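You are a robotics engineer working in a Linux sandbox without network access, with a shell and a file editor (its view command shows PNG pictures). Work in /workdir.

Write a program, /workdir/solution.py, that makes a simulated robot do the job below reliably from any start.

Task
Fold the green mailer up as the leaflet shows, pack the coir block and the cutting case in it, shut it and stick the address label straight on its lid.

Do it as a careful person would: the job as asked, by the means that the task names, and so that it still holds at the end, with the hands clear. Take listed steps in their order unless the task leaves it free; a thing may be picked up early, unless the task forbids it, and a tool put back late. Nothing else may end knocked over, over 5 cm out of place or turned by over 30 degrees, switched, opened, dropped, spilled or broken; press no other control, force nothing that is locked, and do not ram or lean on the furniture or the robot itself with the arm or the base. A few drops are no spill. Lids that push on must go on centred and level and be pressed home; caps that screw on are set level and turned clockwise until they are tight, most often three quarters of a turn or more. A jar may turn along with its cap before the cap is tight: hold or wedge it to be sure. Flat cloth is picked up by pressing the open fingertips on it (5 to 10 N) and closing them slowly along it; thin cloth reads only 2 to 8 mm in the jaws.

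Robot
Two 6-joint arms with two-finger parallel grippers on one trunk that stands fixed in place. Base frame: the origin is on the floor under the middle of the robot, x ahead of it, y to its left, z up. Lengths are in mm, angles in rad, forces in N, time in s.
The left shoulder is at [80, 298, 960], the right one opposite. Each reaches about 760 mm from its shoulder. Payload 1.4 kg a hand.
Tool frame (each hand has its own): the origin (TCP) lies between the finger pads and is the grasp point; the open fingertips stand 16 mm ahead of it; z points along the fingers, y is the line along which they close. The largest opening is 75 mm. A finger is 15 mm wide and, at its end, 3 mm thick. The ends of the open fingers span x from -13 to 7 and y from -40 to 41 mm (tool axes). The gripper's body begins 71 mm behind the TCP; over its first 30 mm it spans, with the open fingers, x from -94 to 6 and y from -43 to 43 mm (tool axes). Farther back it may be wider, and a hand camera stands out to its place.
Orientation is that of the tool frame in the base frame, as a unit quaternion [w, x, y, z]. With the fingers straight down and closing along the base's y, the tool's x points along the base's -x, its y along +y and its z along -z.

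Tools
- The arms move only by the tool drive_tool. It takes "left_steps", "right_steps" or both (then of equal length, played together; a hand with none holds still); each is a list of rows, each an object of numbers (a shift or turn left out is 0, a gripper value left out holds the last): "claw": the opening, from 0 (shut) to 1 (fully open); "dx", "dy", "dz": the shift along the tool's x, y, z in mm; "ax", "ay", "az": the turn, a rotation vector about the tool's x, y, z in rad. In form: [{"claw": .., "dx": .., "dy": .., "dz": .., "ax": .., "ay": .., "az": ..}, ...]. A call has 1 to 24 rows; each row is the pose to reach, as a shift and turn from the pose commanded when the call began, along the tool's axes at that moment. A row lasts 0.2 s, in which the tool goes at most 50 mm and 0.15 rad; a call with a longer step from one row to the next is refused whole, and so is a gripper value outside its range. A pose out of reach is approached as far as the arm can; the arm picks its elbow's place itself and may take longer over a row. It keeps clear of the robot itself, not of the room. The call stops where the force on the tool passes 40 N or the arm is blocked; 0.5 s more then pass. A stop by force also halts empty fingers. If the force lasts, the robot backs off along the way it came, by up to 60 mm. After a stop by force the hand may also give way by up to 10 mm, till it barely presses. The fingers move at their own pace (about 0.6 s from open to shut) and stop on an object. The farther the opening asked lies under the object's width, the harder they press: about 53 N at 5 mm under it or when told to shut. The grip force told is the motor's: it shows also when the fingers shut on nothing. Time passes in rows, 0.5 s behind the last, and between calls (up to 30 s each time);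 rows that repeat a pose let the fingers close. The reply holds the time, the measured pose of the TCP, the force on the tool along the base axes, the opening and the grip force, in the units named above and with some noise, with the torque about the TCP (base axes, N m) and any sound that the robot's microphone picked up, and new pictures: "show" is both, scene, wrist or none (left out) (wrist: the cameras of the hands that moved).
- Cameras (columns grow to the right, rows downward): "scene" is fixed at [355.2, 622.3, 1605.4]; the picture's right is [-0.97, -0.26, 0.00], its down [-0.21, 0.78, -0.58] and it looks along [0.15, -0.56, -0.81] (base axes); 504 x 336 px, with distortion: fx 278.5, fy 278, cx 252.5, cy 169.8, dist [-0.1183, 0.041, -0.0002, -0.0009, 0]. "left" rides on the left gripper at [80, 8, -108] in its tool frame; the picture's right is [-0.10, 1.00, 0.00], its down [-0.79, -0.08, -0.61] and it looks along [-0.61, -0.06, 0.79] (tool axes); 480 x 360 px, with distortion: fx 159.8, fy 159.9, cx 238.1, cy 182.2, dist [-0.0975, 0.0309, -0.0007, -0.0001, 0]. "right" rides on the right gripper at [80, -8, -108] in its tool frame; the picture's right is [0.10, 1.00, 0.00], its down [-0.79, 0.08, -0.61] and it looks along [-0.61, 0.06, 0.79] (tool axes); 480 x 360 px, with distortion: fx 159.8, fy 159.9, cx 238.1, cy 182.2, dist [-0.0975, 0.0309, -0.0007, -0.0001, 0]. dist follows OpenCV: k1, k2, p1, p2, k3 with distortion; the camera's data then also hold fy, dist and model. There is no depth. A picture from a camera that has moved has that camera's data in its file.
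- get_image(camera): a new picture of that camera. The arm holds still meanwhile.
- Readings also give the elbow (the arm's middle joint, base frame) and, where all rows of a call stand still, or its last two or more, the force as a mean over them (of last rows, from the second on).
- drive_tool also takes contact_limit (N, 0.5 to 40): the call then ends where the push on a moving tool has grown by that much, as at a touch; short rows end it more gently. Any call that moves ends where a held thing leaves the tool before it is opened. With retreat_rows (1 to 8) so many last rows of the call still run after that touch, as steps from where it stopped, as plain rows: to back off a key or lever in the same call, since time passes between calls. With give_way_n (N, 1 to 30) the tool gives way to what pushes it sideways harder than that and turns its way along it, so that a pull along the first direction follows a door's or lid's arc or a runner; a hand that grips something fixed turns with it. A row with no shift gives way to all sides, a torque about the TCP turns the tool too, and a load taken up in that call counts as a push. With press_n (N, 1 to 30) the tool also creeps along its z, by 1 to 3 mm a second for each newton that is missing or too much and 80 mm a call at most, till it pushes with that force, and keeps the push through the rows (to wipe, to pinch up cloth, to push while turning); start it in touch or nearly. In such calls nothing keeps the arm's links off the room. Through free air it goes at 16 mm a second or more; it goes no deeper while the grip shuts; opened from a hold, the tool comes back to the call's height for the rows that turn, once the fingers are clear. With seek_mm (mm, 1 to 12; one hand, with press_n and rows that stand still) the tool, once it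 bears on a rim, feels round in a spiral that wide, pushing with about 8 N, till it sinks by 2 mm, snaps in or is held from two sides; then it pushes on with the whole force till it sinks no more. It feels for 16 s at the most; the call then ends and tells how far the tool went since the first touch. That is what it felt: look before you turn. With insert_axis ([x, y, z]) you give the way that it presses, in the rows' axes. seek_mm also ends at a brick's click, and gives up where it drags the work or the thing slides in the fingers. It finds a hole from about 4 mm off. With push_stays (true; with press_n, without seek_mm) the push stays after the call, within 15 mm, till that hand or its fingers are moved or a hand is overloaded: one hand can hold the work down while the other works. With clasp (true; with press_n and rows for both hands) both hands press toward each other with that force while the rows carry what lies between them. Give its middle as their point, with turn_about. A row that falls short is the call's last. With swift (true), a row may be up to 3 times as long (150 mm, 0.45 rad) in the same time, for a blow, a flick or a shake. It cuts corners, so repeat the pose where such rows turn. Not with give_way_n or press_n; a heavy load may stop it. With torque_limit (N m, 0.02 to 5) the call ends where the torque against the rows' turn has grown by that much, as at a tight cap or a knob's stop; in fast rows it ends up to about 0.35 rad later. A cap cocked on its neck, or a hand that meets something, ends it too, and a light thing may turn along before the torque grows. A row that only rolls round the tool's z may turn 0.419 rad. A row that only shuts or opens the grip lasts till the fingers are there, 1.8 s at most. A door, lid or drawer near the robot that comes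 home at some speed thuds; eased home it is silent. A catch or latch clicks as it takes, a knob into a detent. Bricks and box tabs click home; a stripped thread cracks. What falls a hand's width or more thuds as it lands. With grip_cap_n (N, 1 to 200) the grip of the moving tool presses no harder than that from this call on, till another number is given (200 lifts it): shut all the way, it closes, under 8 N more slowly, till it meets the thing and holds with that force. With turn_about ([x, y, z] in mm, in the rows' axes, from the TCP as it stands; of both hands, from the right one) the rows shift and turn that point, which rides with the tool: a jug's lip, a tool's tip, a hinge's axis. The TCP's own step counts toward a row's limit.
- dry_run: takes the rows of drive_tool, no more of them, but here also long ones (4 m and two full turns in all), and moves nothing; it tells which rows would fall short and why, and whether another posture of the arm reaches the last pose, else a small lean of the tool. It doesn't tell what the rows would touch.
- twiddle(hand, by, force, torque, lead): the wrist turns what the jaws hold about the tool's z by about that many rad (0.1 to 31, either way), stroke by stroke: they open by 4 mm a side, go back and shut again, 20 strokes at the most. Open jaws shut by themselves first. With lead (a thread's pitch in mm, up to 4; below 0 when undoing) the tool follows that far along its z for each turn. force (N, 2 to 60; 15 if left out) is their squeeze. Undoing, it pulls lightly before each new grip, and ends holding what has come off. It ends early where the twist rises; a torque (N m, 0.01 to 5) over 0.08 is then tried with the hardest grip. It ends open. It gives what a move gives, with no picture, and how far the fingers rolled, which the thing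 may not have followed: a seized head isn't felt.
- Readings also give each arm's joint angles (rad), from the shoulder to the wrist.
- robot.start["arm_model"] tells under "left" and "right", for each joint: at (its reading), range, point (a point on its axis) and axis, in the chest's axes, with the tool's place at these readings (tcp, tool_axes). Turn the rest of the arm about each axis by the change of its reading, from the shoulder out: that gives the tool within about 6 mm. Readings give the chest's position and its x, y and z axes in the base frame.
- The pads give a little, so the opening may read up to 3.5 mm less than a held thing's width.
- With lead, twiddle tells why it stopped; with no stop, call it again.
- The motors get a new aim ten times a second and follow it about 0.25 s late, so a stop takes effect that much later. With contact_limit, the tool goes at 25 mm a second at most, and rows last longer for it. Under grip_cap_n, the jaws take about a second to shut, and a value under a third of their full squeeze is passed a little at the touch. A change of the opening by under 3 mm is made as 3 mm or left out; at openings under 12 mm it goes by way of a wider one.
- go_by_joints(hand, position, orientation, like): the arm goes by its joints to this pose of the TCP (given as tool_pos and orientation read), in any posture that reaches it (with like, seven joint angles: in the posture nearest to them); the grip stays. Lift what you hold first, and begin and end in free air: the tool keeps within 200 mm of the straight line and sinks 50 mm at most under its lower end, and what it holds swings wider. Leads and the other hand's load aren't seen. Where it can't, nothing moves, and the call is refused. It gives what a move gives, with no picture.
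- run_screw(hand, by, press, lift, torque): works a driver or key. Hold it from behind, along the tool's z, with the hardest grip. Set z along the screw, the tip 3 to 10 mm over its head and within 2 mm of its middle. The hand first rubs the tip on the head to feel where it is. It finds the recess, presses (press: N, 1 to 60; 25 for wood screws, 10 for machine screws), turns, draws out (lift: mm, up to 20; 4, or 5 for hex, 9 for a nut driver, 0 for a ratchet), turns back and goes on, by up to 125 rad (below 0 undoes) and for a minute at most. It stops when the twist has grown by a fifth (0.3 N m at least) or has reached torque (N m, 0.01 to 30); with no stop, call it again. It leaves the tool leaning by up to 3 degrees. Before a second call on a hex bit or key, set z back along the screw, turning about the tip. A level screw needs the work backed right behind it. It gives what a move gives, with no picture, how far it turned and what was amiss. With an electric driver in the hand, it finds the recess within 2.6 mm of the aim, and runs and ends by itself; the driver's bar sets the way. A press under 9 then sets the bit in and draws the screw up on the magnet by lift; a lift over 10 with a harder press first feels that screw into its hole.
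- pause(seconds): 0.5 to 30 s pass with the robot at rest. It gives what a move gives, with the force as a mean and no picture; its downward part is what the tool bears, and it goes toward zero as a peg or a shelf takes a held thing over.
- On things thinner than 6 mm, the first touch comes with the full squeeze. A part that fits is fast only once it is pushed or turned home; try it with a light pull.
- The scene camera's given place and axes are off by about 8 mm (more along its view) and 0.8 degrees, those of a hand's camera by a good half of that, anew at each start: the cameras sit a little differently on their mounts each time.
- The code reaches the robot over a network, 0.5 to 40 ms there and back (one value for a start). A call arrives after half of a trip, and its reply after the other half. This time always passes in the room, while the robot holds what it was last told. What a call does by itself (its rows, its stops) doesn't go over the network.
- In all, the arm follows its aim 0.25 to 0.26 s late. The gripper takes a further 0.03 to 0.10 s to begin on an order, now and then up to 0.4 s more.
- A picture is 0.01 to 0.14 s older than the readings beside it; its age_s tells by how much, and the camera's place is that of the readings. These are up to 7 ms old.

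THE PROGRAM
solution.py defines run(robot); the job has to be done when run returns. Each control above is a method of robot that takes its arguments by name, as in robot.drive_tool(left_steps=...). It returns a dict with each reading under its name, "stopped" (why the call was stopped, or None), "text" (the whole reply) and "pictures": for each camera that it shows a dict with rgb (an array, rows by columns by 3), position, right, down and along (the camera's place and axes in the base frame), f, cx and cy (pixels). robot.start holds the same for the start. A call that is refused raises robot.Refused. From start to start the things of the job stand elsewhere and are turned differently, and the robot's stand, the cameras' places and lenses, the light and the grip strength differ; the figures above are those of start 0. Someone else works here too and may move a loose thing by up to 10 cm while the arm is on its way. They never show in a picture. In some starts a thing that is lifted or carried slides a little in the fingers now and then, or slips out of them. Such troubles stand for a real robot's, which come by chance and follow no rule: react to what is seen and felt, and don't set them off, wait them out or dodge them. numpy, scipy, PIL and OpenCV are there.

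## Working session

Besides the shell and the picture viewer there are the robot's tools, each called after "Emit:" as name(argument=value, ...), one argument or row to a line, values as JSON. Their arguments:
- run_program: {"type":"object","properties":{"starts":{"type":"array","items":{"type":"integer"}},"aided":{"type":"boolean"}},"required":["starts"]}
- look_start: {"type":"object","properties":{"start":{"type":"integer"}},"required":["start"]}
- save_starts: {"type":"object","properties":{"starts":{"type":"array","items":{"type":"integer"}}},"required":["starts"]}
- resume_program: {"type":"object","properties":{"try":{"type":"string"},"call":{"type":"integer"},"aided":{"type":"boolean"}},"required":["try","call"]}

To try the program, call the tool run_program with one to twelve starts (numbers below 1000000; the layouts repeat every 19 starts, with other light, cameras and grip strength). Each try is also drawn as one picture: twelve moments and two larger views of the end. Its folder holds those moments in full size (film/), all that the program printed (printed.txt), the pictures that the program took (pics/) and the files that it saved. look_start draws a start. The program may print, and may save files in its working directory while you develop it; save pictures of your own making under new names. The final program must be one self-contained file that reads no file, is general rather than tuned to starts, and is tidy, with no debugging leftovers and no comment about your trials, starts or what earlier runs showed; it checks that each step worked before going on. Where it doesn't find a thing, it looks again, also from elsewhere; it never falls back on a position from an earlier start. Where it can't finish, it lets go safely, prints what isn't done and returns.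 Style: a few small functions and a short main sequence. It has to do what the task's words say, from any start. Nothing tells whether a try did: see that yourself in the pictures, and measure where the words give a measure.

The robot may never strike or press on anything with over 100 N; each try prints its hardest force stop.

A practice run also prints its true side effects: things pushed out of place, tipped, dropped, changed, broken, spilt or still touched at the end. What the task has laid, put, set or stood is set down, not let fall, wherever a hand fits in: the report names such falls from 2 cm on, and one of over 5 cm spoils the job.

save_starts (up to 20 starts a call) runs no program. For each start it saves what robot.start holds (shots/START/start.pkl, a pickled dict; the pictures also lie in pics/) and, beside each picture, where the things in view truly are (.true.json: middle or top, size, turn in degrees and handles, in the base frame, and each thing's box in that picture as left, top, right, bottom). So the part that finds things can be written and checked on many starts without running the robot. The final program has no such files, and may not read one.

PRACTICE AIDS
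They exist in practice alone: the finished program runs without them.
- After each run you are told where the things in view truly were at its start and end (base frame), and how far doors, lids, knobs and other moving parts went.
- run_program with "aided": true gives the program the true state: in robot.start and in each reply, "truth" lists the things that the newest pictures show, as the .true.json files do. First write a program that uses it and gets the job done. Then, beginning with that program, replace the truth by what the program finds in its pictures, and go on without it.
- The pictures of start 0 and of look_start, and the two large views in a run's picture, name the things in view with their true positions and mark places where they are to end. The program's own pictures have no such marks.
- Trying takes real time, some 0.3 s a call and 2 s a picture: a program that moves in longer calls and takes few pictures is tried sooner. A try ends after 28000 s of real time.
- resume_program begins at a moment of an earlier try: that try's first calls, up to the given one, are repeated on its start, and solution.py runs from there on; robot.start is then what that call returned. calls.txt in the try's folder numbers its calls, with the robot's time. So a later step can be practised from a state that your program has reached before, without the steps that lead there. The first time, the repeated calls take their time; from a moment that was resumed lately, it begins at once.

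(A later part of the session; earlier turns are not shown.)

```bash
cd /workdir && ls && cat lib.py
```

```text
__pycache__
dry.py
lib.py
ll
mot.py
pics
runs
sheet.py
shots
solution.py
start0
tmp
vis.py
import numpy as np, pickle, sys, os, json
from scipy.spatial.transform import Rotation as Rot
np.set_printoptions(precision=1,suppress=True,linewidth=200)
def Rq(q): return Rot.from_quat([q[1],q[2],q[3],q[0]]).as_matrix()
def qR(R):
    q=Rot.from_matrix(R).as_quat(); return [float(q[3]),float(q[0]),float(q[1]),float(q[2])]
def rv(v): return Rot.from_rotvec(v).as_matrix()
def lg(R): return Rot.from_matrix(R).as_rotvec()
def Rx(a): return rv([np.radians(a),0,0])
def Ry(a): return rv([0,np.radians(a),0])
def Rz(a): return rv([0,0,np.radians(a)])
def V(*a): return np.array(a,float)
DOWN=np.diag([-1.,1,-1])
class Kin:
    def __init__(s,m,chest=(0,0,960)):
        k=[0,1,3,4,5,6]
        s.at=np.array(m['at'])[k]; s.rng=np.array(m['range'])[k]; s.pt=np.array(m['point'])[k]+chest
        s.ax=np.array(m['axis'])[k]; s.ax/=np.linalg.norm(s.ax,axis=1)[:,None]
        s.tcp=np.array(m['tcp'])+chest; s.R=Rot.from_matrix(np.array(m['tool_axes']).T).as_matrix()
    def fk(s,q):
        R=np.eye(3); t=np.zeros(3); P=[];A=[]
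        for i in range(6):
            P.append(R@s.pt[i]+t); A.append(R@s.ax[i])
            a=s.ax[i]; th=q[i]-s.at[i]; K=np.array([[0,-a[2],a[1]],[a[2],0,-a[0]],[-a[1],a[0],0]])
            r=np.eye(3)+np.sin(th)*K+(1-np.cos(th))*K@K
            t=t+R@(s.pt[i]-r@s.pt[i]); R=R@r
        return R@s.tcp+t,R@s.R,np.array(P),np.array(A)
    def ik(s,p,R,q=None):
        q=np.array(q if q is not None else [s.at[0],0.8,1.2,1.0,1.57,0.])
        for it in range(60):
            p0,R0,P,A=s.fk(q); e=np.r_[p-p0,200*lg(R@R0.T)]
            if np.linalg.norm(e)<0.1: break
            J=np.vstack([np.cross(A,p0-P).T,200*A.T])
            dq=np.linalg.solve(J.T@J+100*np.eye(6),J.T@e); dq*=min(1,0.4/abs(dq).max())
            q=np.clip(q+dq,s.rng[:,0],s.rng[:,1])
        return q,np.linalg.norm(e)
class Bot:
    def __init__(s,robot):
        s.r=robot; s.last=robot.start; s.n=0; s.log=open('log.txt','w'); s.truth={}
        s.cmd={h:s.meas(h) for h in('left','right')}
        s.take(robot.start)
    def p(s,*a): print(*a,file=s.log,flush=True)
    def meas(s,h): return np.array(s.last[h+'_tool_pos']),Rq(s.last[h+'_orientation'])
    def take(s,r):
        if 'left_tool_pos' in r: s.last=r
        for t in r.get('truth',[]): s.truth[t['name'].replace('green mailer ','')]=t
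    def call(s,name,**kw):
        r=getattr(s.r,name)(**kw); s.n+=1; s.take(r)
        extra=[l for l in r['text'].split('\n') if not l.startswith(('left_','right_','chest','time_s','pictures','truth')) and 'joints allow' not in l]
        s.extra=extra
        return r
    def angles(s,r=None):
        r=r or s.last
        return {t['name'].replace('green mailer ','').replace('right ','R').replace('left ','L'):t['now'] for t in r.get('truth',[]) if 'now' in t and abs(t['now'])>0.5}
    def path(s,paths,claw=None,step=30,rot=0.1,**kw):
        """paths: {hand:[(p,R),...]} waypoints of equal count"""
        rows={h:[] for h in paths}; cur=dict(s.cmd)
        for i in range(len(next(iter(paths.values())))):
            n=1
            for h in paths:
                p,R=paths[h][i]; n=max(n,int(np.ceil(max(np.linalg.norm(p-cur[h][0])/step,np.linalg.norm(lg(cur[h][1].T@R))/rot))))
            for h in paths:
                p,R=paths[h][i]; p0,R0=cur[h]; w=lg(R0.T@R)
                rows[h]+=[(p0+(p-p0)*(k+1)/n,R0@rv(w*(k+1)/n)) for k in range(n)]; cur[h]=(np.array(p,float),R)
        N=len(next(iter(rows.values())))
        for a in range(0,N,24):
            k=dict(kw)
            if a+24<N: k.pop('show',None)
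            for h in paths:
                p0,R0=s.cmd[h]
                k[h+'_steps']=[dict(zip(('dx','dy','dz','ax','ay','az'),map(float,np.r_[R0.T@(p-p0),lg(R0.T@R)]))) for p,R in rows[h][a:a+24]]
                c=claw.get(h) if isinstance(claw,dict) else claw
                if c is not None: k[h+'_steps'][0]['claw']=c
            r=s.call('drive_tool',**k)
            for h in paths:
                if r['stopped']:
                    pts=[s.cmd[h]]+rows[h][a:a+24]; m=s.meas(h)[0]; best=None
                    for (p0,R0),(p1,R1) in zip(pts,pts[1:]):
                        d=p1-p0; f=np.clip((m-p0)@d/max(d@d,1e-6),0,1); c=p0+f*d
                        if best is None or np.linalg.norm(c-m)<best[0]: best=(np.linalg.norm(c-m),c,R0@rv(f*lg(R0.T@R1)))
                    s.cmd[h]=best[1:]
                else: s.cmd[h]=rows[h][a:a+24][-1]
                s.p(s.n,h[0],'cmd',s.cmd[h][0],'d',s.meas(h)[0]-s.cmd[h][0],'r',np.degrees(lg(s.meas(h)[1]@s.cmd[h][1].T)),'F',np.array(r[h+'_contact_force']),'w',r[h+'_width'],s.angles(r) if 'show' in k else '',*[e[:150] for e in s.extra])
            if r['stopped']: break
        return r
    def go(s,h,p,R=None,**kw): return s.path({h:[(np.array(p,float),s.cmd[h][1] if R is None else R)]},**kw)
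    def by(s,h,d,**kw): return s.go(h,s.cmd[h][0]+d,**kw)
    def settle(s,h,p,R=None,tol=1.0,n=4,mask=(1,1,1),**kw):
        for i in range(n):
            e=(p-s.meas(h)[0])*mask
            if np.linalg.norm(e)<tol: break
            Rn=s.cmd[h][1] if R is None else R@s.meas(h)[1].T@s.cmd[h][1]
            s.go(h,s.cmd[h][0]+e,Rn,**kw)
    def pic(s,c):
        r=s.call('get_image',camera=c); s.p(s.n,'pic',c,s.angles(r)); return r['pictures'][c]
    def save(s,name='state'):
        pickle.dump((s.cmd,s.n,s.truth),open(name+'.pkl','wb')); s.p('SAVED',name,s.n)
    def load(s,f):
        s.cmd,s.n,s.truth=pickle.load(open(f,'rb'))
```

```bash
cd /workdir && cat mot.py && cat solution.py && cat dry.py && cat ll sheet.py
```

```text
from lib import *
J6=[0,1,3,4,5,6]
LAG=V(4,14,10,11,8,9)/1000
KP=V(80,80,80,10,10,10)*1000
TIP=V(0,0,16)
def tool(z,x):
    z=np.array(z,float); z/=np.linalg.norm(z); x=np.array(x,float); x-=z*(x@z); x/=np.linalg.norm(x); return np.array([x,np.cross(z,x),z]).T
def aim(lu=0,lv=0,yaw=0): return rv(np.radians([-lv,lu,0]))@Rz(yaw)@DOWN
sin=lambda a: np.sin(np.radians(a)); cos=lambda a: np.cos(np.radians(a))
def W(p=None,R=None,F=(0,0,0),claw=None): return dict(p=p,R=R,F=np.array(F,float),claw=claw)
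class Arm:
    def __init__(s,h,st):
        s.h=h; s.s=1 if h=='left' else -1; s.pt=TIP; s.k=Kin(st['arm_model'][h]); s.off=np.zeros(6); s.B=np.eye(3); s.t=np.zeros(3); s.read(st)
        s.qc=s.q.copy(); s.qd=s.q.copy(); s.dir=np.zeros(6); s.bias=np.zeros(6); s.push=np.zeros(3); s.claw=1.
    def read(s,r):
        s.q=s.k.ik(np.array(r[s.h+'_tool_pos']),Rq(r[s.h+'_orientation']),np.array(r[s.h+'_joint angles'])[J6])[0]
        s.width=r[s.h+'_width']; s.F=np.array(r[s.h+'_contact_force'])
    def tip(s,q=None):
        p,R=s.k.fk((s.q if q is None else q)+s.off)[:2]; return s.B@(p+R@s.pt)+s.t,s.B@R
    @property
    def goal(s): return s.tip(s.qd)
    def use(s,*pt): s.pt=V(*pt)
    def solve(s,p,R,q=None):
        q,e=s.k.ik(s.B.T@(p-R@s.pt-s.t),s.B.T@R,(s.qd if q is None else q)+s.off)
        q=q-s.off
        if e>1 or (q<s.k.rng[:,0]).any() or (q>s.k.rng[:,1]).any(): raise RuntimeError(f'{s.h} cannot reach {p} {q*57.3} {e}')
        return q
    def jac(s,q):
        p,R,P,A=s.k.fk(q); return np.cross(A,p+R@s.pt-P)
    def felt(s): return np.linalg.lstsq(s.jac(s.q)/KP[:,None],s.qc-LAG*s.dir-s.q,rcond=None)[0]
class Rig(Bot):
    M=np.eye(3); C=np.zeros(3); dry=None
    def __init__(s,robot):
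        super().__init__(robot); s.A={h:Arm(h,robot.start) for h in('left','right')}; s.L,s.R=s.A['left'],s.A['right']
    def take(s,r):
        super().take(r)
        if hasattr(s,'A') and 'left_tool_pos' in r:
            for a in s.A.values(): a.read(r)
    def play(s,qs,tag='',**kw):
        """qs: {arm:[(q,F,claw)...]}"""
        rows={}
        for a,Q in qs.items():
            rows[a]=[]
            for q,F,claw in Q:
                a.dir=np.clip(a.dir+(q-a.qd)/0.002,-1,1); a.qd=q; a.push=F; a.claw=claw
                rows[a].append((q+LAG*a.dir+a.bias+a.jac(q)@F/KP,claw))
        if s.dry: return s.dry(s,qs,tag)
        fine={a:[] for a in qs}; prev={a:a.qc for a in qs}
        for i in range(len(next(iter(qs.values())))):
            n=1
            for a in qs:
                (p0,R0),(p1,R1)=a.k.fk(prev[a])[:2],a.k.fk(rows[a][i][0])[:2]
                n=max(n,int(max(np.linalg.norm(p1-p0)/46,np.linalg.norm(lg(R0.T@R1))/0.14))+1)
            for a in qs:
                q,c=rows[a][i]; fine[a]+=[(prev[a]+(q-prev[a])*(j+1)/n,c) for j in range(n)]; prev[a]=q
        rows=fine; N=len(next(iter(rows.values())))
        for i0 in range(0,N,24):
            k=dict(kw)
            if i0+24<N: k.pop('show',None)
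            for a in qs:
                p0,R0=a.k.fk(a.qc)[:2]; k[a.h+'_steps']=[]
                for qc,claw in rows[a][i0:i0+24]:
                    p,R=a.k.fk(qc)[:2]; a.qc=qc
                    k[a.h+'_steps'].append(dict(zip(('dx','dy','dz','ax','ay','az','claw'),map(float,np.r_[R0.T@(p-p0),lg(R0.T@R),claw]))))
            r=s.call('drive_tool',**k)
            if r['stopped'] or i0+24>=N:
                for a in qs:
                    p,R=a.tip(); g=a.goal
                    s.p(s.n,tag,a.h[0],s.loc(g[0]).round().astype(int),'d',s.M.T@(p-g[0]),'f',s.M.T@a.felt(),*(('F',s.M.T@a.F) if np.linalg.norm(a.push)>6 else ()),'w',a.width,*[e[:150] for e in s.extra])
                if 'show' in k: s.p('   ',s.state())
            if r['stopped']: raise RuntimeError(r['stopped'])
        return r
    def state(s,r=None):
        r=r or s.last; t=[t for t in r.get('truth',[]) if t['name']=='green mailer']
        return ' '.join(f'{k.replace(" wall","")}:{v:.0f}' for k,v in s.angles(r).items())+(f' | box {t[0]["centre"]} {t[0]["yaw"]} tilt {t[0]["tilt"]}' if t else '')
    def pic(s,c):
        if s.dry: return
        r=s.call('get_image',camera=c); s.p(s.n,'pic',c,s.state(r)); return r['pictures'][c]
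    def pause(s,t):
        if not s.dry: s.call('pause',seconds=t)
    def loc(s,p): return s.M.T@(p-s.C)
    def P(s,*a): return s.C+s.M@V(*a)
    def move(s,paths,step=25,rot=0.09,**kw):
        """waypoints W(...) in the box frame"""
        qs={a:[] for a in paths}; cur={a:(*a.goal,a.push,a.claw) for a in paths}
        for i in range(max(map(len,paths.values()))):
            n=1; nxt={}
            for a in paths:
                w=paths[a][min(i,len(paths[a])-1)]; p0,R0,F0,c0=cur[a]
                p=p0 if w['p'] is None else s.C+s.M@np.array(w['p'],float); R=R0 if w['R'] is None else s.M@w['R']; F=s.M@w['F']
                nxt[a]=(p,R,F,c0 if w['claw'] is None else w['claw'])
                n=max(n,int(np.ceil(max(np.linalg.norm(p-p0)/step,np.linalg.norm(lg(R0.T@R))/rot,np.linalg.norm(F-F0)/3)-0.02)))
            for a,(p,R,F,c) in nxt.items():
                p0,R0,F0,c0=cur[a]; w=lg(R0.T@R)
                for t in np.arange(1,n+1)/n: qs[a].append((a.solve(p0+(p-p0)*t,R0@rv(w*t),qs[a][-1][0] if qs[a] else None),F0+(F-F0)*t,c0+(c-c0)*t))
            cur=nxt
        return s.play(qs,**kw)
    def go(s,a,*ws,**kw): return s.move({a:list(ws)},**kw)
    def fly(s,goals,**kw):
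        """joint-space move in free air"""
        Q={a:a.solve(s.C+s.M@np.array(w['p'],float),s.M@w['R'],V(a.qd[0],0.8,1.2,1.0,1.57,0.)) for a,w in goals.items()}
        n=max(int(max(abs(Q[a]-a.qd)@V(.55,.55,.45,.25,.2,.1)/0.06,np.linalg.norm(Q[a]-a.qd)/0.09))+1 for a in goals)
        for a in goals: a.bias=a.bias*0
        return s.play({a:[(a.qd+(Q[a]-a.qd)*t,np.zeros(3),a.claw if w['claw'] is None else w['claw']) for t in np.arange(1,n+1)/n] for a,w in goals.items()},**kw)
    def here(s,a): return s.loc(a.goal[0])
    def up(s,*arms,z=150,**kw): return s.move({a:[W(s.here(a)),W(np.r_[s.here(a)[:2],z])] for a in arms},**kw)
    def settle(s,a,tol=0.8,n=3,**kw):
        for i in range(n):
            if s.dry or np.linalg.norm(a.tip()[0]-a.goal[0])<tol: break
            e=a.qd-a.q; big=abs(e)>0.001
            same=np.sign(e)==np.sign(a.dir)
            a.bias=a.bias+np.where(big&same,e*0.8,0); a.dir=np.where(big,np.where(same,a.dir,0.7*np.sign(e)),a.dir)
            s.play({a:[(a.qd,a.push,a.claw)]},tag='settle',**kw)
    def reach(s,a,n,tol=0.8,tries=4,**kw):
        """raise or lower the push along n (box frame) until the tip is at its goal along n"""
        n=s.M@n
        for i in range(tries):
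            e=(a.goal[0]-a.tip()[0])@n
            if s.dry or abs(e)<tol: break
            j=a.jac(a.qd)@n
            s.play({a:[(a.qd,a.push+n*e/(j@(j/KP)),a.claw)]},tag='reach',**kw)
    def save(s,name='state'):
        if s.dry: return
        pickle.dump(({h:a.__dict__ for h,a in s.A.items()},s.n,s.truth,s.M,s.C),open(name+'.pkl','wb')); s.p('SAVED',name,s.n)
    def load(s,f):
        A,s.n,s.truth,s.M,s.C=pickle.load(open(f,'rb'))
        for h in A: s.A[h].__dict__.update(A[h])
    def sync(s,cam='scene'):
        """box pose from truth"""
        if s.dry: return
        s.truth={}; s.pic(cam); T=s.truth
        yaw=[np.arctan2(*(np.array(T[k]['axis'])[[1,0]]*g))+o for k,g,o in (('left outer wall',1,0),('right outer wall',-1,0),('front wall',1,-np.pi/2),('back wall',-1,-np.pi/2)) if k in T]
        loc={'left outer wall':(0,95.7),'right outer wall':(0,-95.7),'front wall':(-51.5,0),'back wall':(51.5,0)}
        M=rv([0,0,np.angle(np.exp(1j*np.array(yaw)).sum())])
        c=[np.array(T[k]['pivot'])-M@V(*loc[k],0) for k in loc if k in T]+([np.array(T['green mailer']['centre'])] if 'green mailer' in T else [])
        s.M=M; s.C=np.r_[np.mean(c,0)[:2],735]; s.p('sync',s.C,np.degrees(lg(M)[2]).round(1))
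def start0(b):
    b.L.off=V(16.1,2.2,-2.5,26.6,42.9,-73.8)/1000; b.R.off=V(-4.1,11.3,-6.8,32,21.9,40.5)/1000
    for a,x in ((b.L,V(5.4,-2.5,-1.3,3.9,2.8,0.2)),(b.R,V(2.3,1.3,-0.3,-4,0,4.2))):
        a.B=rv(x[3:]/1000); a.t=V(463,121,735)+x[:3]-a.B@V(463,121,735)
    b.M=Rz(7.6); b.C=V(463,121,735)
import sys
sys.path.insert(0,'/workdir')
from mot import *
def pry(b,a,e,out,H,T,N,Tn,ang,hold=3):
    e=V(*e); out=V(*out); H=V(*H); ax=np.cross(out,[0,0,1])
    a.use(0,13*a.s,16)
    b.go(a,W(e+out*10+(0,0,25),T,claw=0.35),W(e+out*5+(0,0,6)),W(e+out*5,F=(0,0,-2)),step=12,tag='down')
    b.go(a,W(e,F=(0,0,-1)),W(F=-out*3+(0,0,-1)),W(F=-out*N+(0,0,-1)),W(F=-out*N+(0,0,-.5)),step=3,tag='in')
    e=b.loc(a.tip()[0])*abs(out)+e*(1-abs(out))+out*3
    b.go(a,*[W(H+(Q:=rv(ax*np.radians(t)))@(e-H),F=Q@(-out*N+(0,0,Tn))) for t in np.linspace(0,ang,4)[1:]],step=2.5,tag='arc',show='wrist')
    b.pause(hold)
    b.go(a,W(F=Q@-out*2),W(),W(b.here(a)+out*15),tag='off',show='wrist')
def wedge(b,a,s):
    a.use(0,13,16); T=aim(0,52); H=V(s*51.5,0,1.5)
    b.go(a,W((s*97,160,30),T),W((s*97,150,5)),tag='out')
    b.go(a,W((s*97,125,4.5)),W((s*97,97,3.5)),step=8,tag='wedge',show='wrist')
    b.go(a,W(F=(0,-4,-2)),step=8,tag='wedge',show='wrist')
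    for t in (4,10,20,30,40):
        Q=Ry(-s*t)
        b.go(a,W(H+Q@(V(s*97,96,3)-H),Ry(-s*t*0.7)@T,F=Q@V(0,-5,3)),step=4,tag=f'lift{t}',show='wrist')
    b.pause(2)
    b.go(a,W(F=(0,0,0)),W(b.here(a)+(0,50,10)),tag='off',show='both')
def run(robot):
    b=Rig(robot); b.load('/workdir/runs/016_start0/s1.pkl'); L,R=b.L,b.R
    b.go(R,W((35,0,40),aim(-15,-22)),W((35,0,3)),W(F=(0,0,-16)),W(F=(0,2.5,-16)),tag='hold'); b.sync()
    b.fly({L:W((75,150,60),aim(-5,15))})
    pry(b,L,(75,140,0),(0,1,0),(0,92.4,1.5),aim(-5,15),6,1.5,17)
    pry(b,L,(75,140,0),(0,1,0),(0,92.4,1.5),aim(-5,30),3,1.5,32)
    b.save('s1')
    wedge(b,L,1)
    b.save()
#!/usr/bin/env python3
"""offline check of solution.py: reach, joint margins, hand-hand and hand-table clearance"""
import sys,pickle,os,runpy
sys.path.insert(0,'/workdir')
from mot import *
from scipy.spatial import ConvexHull
def box(x,y,h): return np.array([(a,b,16-c) for a in x for b in y for c in h],float)
def parts(w):
    out=[]
    for g in (1,-1):
        f=lambda h,x,t: box((x,5),(g*w/2,g*(w/2+t)),(h,))
        out+=[np.vstack([f(0,-6,2.5),f(22,-24,5.5)]),np.vstack([f(22,-24,5.5),f(65,-72,23),f(77,-95,23)])]
    return out+[box((-98,6),(-43,43),(77,100)),box((-72,-16),(-28,28),(100,225)),box((65,100),(-18,18),(112,152)),box((-16,70),(-5,5),(130,140))]
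def dense(H):
    i,j=np.triu_indices(len(H),1); return np.vstack([H[i]+(H[j]-H[i])*t for t in (0,.2,.4,.6,.8,1)])
def hand(a,q,claw):
    p,R,P,A=a.k.fk(q+a.off); Hs=[p+H@R.T for H in parts(claw*75)]
    cube=lambda c,r: c+r*np.array([(x,y,z) for x in(-1,1) for y in(-1,1) for z in(-1,1)])
    Hs+=[np.vstack([cube(P[4],26),cube(P[4]+A[4]*22,26)]),np.vstack([cube(P[3],28),cube(P[2],28)])]
    return [H@a.B.T+a.t for H in Hs]
def gap(A,B):
    X=np.vstack([dense(H) for H in A]); g=1e9
    for H in B:
        E=ConvexHull(H).equations; g=min(g,(X@E[:,:3].T+E[:,3]).max(1).min())
    return g
def dry(s,qs,tag):
    N=len(next(iter(qs.values()))); g=1e9; low={a:1e9 for a in qs}; mar={a:(1e9,0) for a in qs}
    for i in list(range(0,N,2))+[N-1]:
        st={a:(qs[a][i][0],qs[a][i][2]) if a in qs else (a.qd,a.claw) for a in s.A.values()}
        H={a:hand(a,*st[a]) for a in st}; g=min(g,gap(H[s.L],H[s.R]),gap(H[s.R],H[s.L]))
        for a in qs:
            low[a]=min(low[a],min(h[:,2].min() for k,h in enumerate(H[a]) if k not in(0,2) and k>3)-735)
            q=st[a][0]; m=np.minimum(q-a.k.rng[:,0],a.k.rng[:,1]-q); mar[a]=min(mar[a],(np.degrees(m.min()),m.argmin()))
    for a in qs: a.q=a.qd
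    print(f'{tag:10s} gap {g:4.0f}',*[f'| {a.h[0]} {s.here(a).round().astype(int)} low {low[a]:.0f} margin {mar[a][0]:.0f}(j{mar[a][1]}) q {np.degrees(a.qd).round().astype(int)}' for a in qs])
class Fake: start=pickle.load(open('/workdir/shots/0/start.pkl','rb'))
if __name__=='__main__':
    Rig.dry=staticmethod(dry); os.chdir('/workdir/tmp'); runpy.run_path('/workdir/solution.py')['run'](Fake())
#!/bin/bash
d=$(ls -d /workdir/runs/* | sort -V | tail -1); [ -n "$1" ] && d=$(ls -d /workdir/runs/$1* | tail -1); echo $d; cut -c1-220 $d/log.txt | sed 's/  */ /g; s/\[ /[/g'
#!/usr/bin/env python3
"""sheet.py RUN cam [cols] [scale] [from] [to] [crop x0 y0 x1 y1] -> tmp/c.png"""
import sys,glob,cv2,numpy as np,os
run=sorted(glob.glob(f'/workdir/runs/{sys.argv[1]}*'))[-1] if sys.argv[1]!='last' else max(glob.glob('/workdir/runs/*'),key=lambda p:int(os.path.basename(p).split('_')[0]))
cam=sys.argv[2]; a=sys.argv[3:]
cols=int(a[0]) if a else 4; sc=float(a[1]) if len(a)>1 else 0.7
lo=int(a[2]) if len(a)>2 else 0; hi=int(a[3]) if len(a)>3 else 9999
fs=[f for f in sorted(glob.glob(run+'/pics/*.png')) if any(c in os.path.basename(f) for c in cam.split(',')) and lo<=int(os.path.basename(f).split('_')[0])<=hi]
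ims=[]
for f in fs:
    im=cv2.imread(f)
    if len(a)>4: x0,y0,x1,y1=map(int,a[4:8]); im=im[y0:y1,x0:x1]
    else: im=cv2.copyMakeBorder(im,0,360-im.shape[0],0,504-im.shape[1],0)
    im=cv2.resize(im,None,fx=sc,fy=sc,interpolation=cv2.INTER_AREA if sc<1 else cv2.INTER_CUBIC)
    cv2.putText(im,os.path.basename(f)[:-4],(3,14),0,0.5,(0,255,255),1); ims.append(im)
while len(ims)%cols: ims.append(ims[0]*0)
cv2.imwrite('/workdir/tmp/c.png',np.vstack([np.hstack(ims[i:i+cols]) for i in range(0,len(ims),cols)]))
print(run,len(fs))
```

View /workdir/start0/pics/000_scene.png

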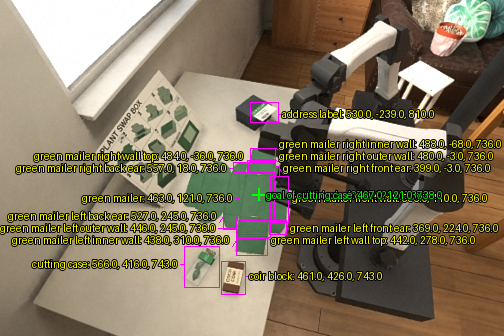

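```bash
cd /workdir && ./ll && ./sheet.py last left 4 0.8 && ls runs && cat shots/0/pics/000_scene.true.json | head -c 5000
```

```text
/workdir/runs/022_start0
6 hold r [35 0 3] d [-5.6 1.2 -3.3] f [-0. 2. -15.2] F [2.4 -1.6 18.7] w 0.0
7 pic scene | box [444.0, 103.0, 736.0] -88.0 tilt 0
sync [443.8 103. 735. ] 2.3
8 l [75 150 60] d [-1.2 0.8 -0.5] f [0.1 0.1 0. ] w 0.0
9 down l [75 145 0] d [-1.5 2.3 -0.4] f [-0.1 -0.2 -1.9] w 25.7
10 in l [75 140 0] d [-2. -3.7 0.4] f [0.2 -5.3 -0.6] F [-3. 5.4 3.3] w 26.4
11 arc l [75 138 14] d [-1.5 -2.6 -2.5] f [0.4 -5.4 0.3] F [5.2 4.5 -3.3] w 26.4
 Lback ear:11 | box [444.0, 103.0, 736.0] -88.0 tilt 0
13 off l [75 153 14] d [-2.2 -0.4 -0.7] f [0.2 0.1 0.1] w 26.1
 | box [444.0, 103.0, 736.0] -88.0 tilt 0
14 down l [75 145 0] d [-1.3 1.5 0.6] f [0.1 -0.4 -2.3] w 25.7
15 in l [75 140 0] d [-0.7 -1.7 1.8] f [-0.2 -2.7 -0.9] w 26.1
16 arc l [75 135 26] d [-3.5 -15. 0.4] f [0.1 -0.1 0.6] w 26.1
 Lback ear:1 | box [444.0, 103.0, 736.0] -88.0 tilt 0
18 off l [75 150 26] d [-0.6 -1.9 -0.6] f [0. 0.7 0.1] w 26.1
 Lback ear:1 | box [444.0, 103.0, 736.0] -88.0 tilt 0
SAVED s1 18
19 out l [97 150 5] d [-7.1 2.6 -2.2] f [1.8 -0.5 -0.5] w 25.7
20 wedge l [97 97 4] d [14.5 9.3 0.1] f [-2.2 -1.6 -0.3] w 26.1
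 | box [444.0, 103.0, 736.0] -88.0 tilt 0
21 wedge l [97 97 4] d [14. 4.5 -0.5] f [-3.2 -3.8 -1.4] w 26.1
 | box [444.0, 103.0, 736.0] -88.0 tilt 0
22 lift4 l [97 96 6] d [13.4 4.2 2.7] f [-2.1 -5.6 2.5] w 26.4
 Lback ear:4 Llid wing:1 back:4 | box [444.0, 103.0, 736.0] -88.0 tilt 0
23 lift10 l [96 96 11] d [14.3 4.3 2.1] f [-3.1 -5.1 2.9] w 26.4
 Lback ear:5 back:7 Llid wing:2 | box [444.0, 103.0, 736.0] -88.0 tilt 0
24 lift20 l [94 96 18] d [15.3 4.4 0.4] f [-3.8 -4.4 3.2] w 26.4
 Lback ear:8 back:12 Llid wing:3 | box [444.0, 103.0, 736.0] -88.0 tilt 0
25 lift30 l [90 96 26] d [-11.1 -22.2 13.9] f [0.7 -1.1 0.1] w 26.1
 Llid wing:1 lid:-1 | box [444.0, 103.0, 736.0] -88.0 tilt 0
26 lift40 l [85 96 32] d [-16. -23.5 12.1] f [0.3 -0.7 -0. ] w 26.1
 Llid wing:1 lid:-1 | box [444.0, 103.0, 736.0] -88.0 tilt 0
28 off l [85 146 42] d [-0.7 0.6 -0.3] f [-0.3 -0. 0.1] w 26.1
 Llid wing:1 lid:-1 | box [444.0, 103.0, 736.0] -88.0 tilt 0
SAVED state 28
/workdir/runs/022_start0 12
002_start12
003_start0
004_start0
005_start0
006_start0
007_start0
008_start0
009_start0
010_start0
011_start0
012_start0
013_start0
014_start0
015_start0
016_start0
017_start0
018_start0
019_start0
020_start0
021_start0
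022_start0
{"time_s": 0.0, "things": [{"name": "green mailer", "centre": [463.0, 121.0, 736.0], "size": [191.0, 103.0, 3.0], "yaw": -82.0, "tilt": 0, "foot_top_z": [735.0, 738.0], "box": [239, 172, 274, 220]}, {"name": "coir block", "centre": [461.0, 426.0, 743.0], "size": [90.0, 50.0, 17.0], "yaw": -86.0, "tilt": 0, "foot_top_z": [735.0, 752.0], "box": [221, 261, 245, 294]}, {"name": "green mailer inside", "top": [467.0, 121.0, 738.0], "size": [147.0, 76.0], "yaw": -82.0}, {"name": "cutting case", "centre": [566.0, 416.0, 743.0], "size": [120.0, 48.0, 17.0], "yaw": 76.0, "tilt": 0, "foot_top_z": [735.0, 752.0], "box": [184, 246, 219, 287]}, {"name": "address label", "centre": [530.0, -239.0, 810.0], "size": [100.0, 70.0, 0.0], "yaw": -115.0, "tilt": 0, "foot_top_z": [810.0, 811.0], "box": [250, 102, 278, 122]}, {"name": "green mailer right front ear", "centre": [399.0, -3.0, 736.0], "handles": [[405.0, -20.0, 736.0]], "moves": "turns", "axis": [-0.99, -0.13, 0.0], "pivot": [394.0, 19.0, 736.0], "now": -0.0, "shut_open": [90.0, 0.0], "box": [275, 166, 279, 176]}, {"name": "green mailer front wall", "centre": [383.0, 110.0, 736.0], "moves": "turns", "axis": [-0.13, 0.99, 0.0], "pivot": [412.0, 114.0, 736.0], "now": 0.0, "shut_open": [90.0, 0.0], "box": [270, 176, 288, 222]}, {"name": "green mailer right outer wall", "centre": [480.0, -3.0, 736.0], "moves": "turns", "axis": [-0.99, -0.13, 0.0], "pivot": [476.0, 26.0, 736.0], "now": -0.0, "shut_open": [90.0, 0.0], "box": [247, 160, 275, 175]}, {"name": "green mailer left front ear", "centre": [369.0, 224.0, 736.0], "handles": [[371.0, 242.0, 736.0]], "moves": "turns", "axis": [0.99, 0.13, 0.0], "pivot": [370.0, 202.0, 736.0], "now": -0.0, "shut_open": [90.0, 0.0], "box": [269, 220, 286, 234]}, {"name": "green mailer right wall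 top", "centre": [484.0, -36.0, 736.0], "moves": "turns", "axis": [-0.99, -0.13, 0.0], "pivot": [484.0, -32.0, 736.0], "now": -0.0, "shut_open": [90.0, 0.0], "box": [250, 159, 274, 163]}, {"name": "green mailer right inner wall", "centre": [488.0, -68.0, 736.0], "handles": [[491.0, -89.0, 736.0]], "moves": "turns", "axis": [-0.99, -0.13, 0.0], "pivot": [484.0, -39.0, 736.0], "now": -0.0, "shut_open": [90.0, 0.0], "box": [250, 148, 275, 162]}, {"name": "green mailer left wall top", "centre": [442.0, 278.0, 736.0], "moves": "turns", "axis": [0.99, 0.13, 0.0], "pivot": [443.0, 274.0, 736.0], "now": -0.0, "shut_open": [90.0, 0.0], "box": [237, 233, 267, 238]}, {"name": "green mailer left inner wall", "centre": [438.0, 310.0, 736.0], "handles": [[435.0, 331.0, 736.0]], "moves": "turns", "axis": [0.99, 0.13, 0.0], "pivot": [442.0, 281.0, 736.0], "now": -0.0, "shut_open": [90.0, 0.0], "box": [236, 235, 267, 255]}, {"name": "green mailer left outer wall", "centre": [446.0, 245.0, 736.0], "moves": "turns", "axis": [0.99, 0.13, 0.0], "pivot": [450.0, 216.0, 736.0], "now": -0.0, "shut_open": [90.0, 0.0], "box": [236, 217, 270, 237]}, {"name": "green mailer right back ear", "centre": [557.0, 18.0, 736.0], "handles": [[556.0, 0.0, 736.0]], "moves": "turns", "axis": [-0.99, -0.13, 0.0], "pivot": [556.0, 40.0, 736.0], "now": 0.0, "shut_open": [90.0, 0.0], "box": [233, 162, 248, 172]}, {"name": "green mailer left back ear", "centre": [527.0, 245.0, 736.0], "handles": [[521.0, 262.0, 736.0]], "moves": "turns", "axis": [0.99, 0.13, 0.0], "pivot": [532.0, 223.0, 736.0], "now": 0.0, "shut_open": [90.0, 0.0], "box": [223, 215, 239, 229]}]}
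```

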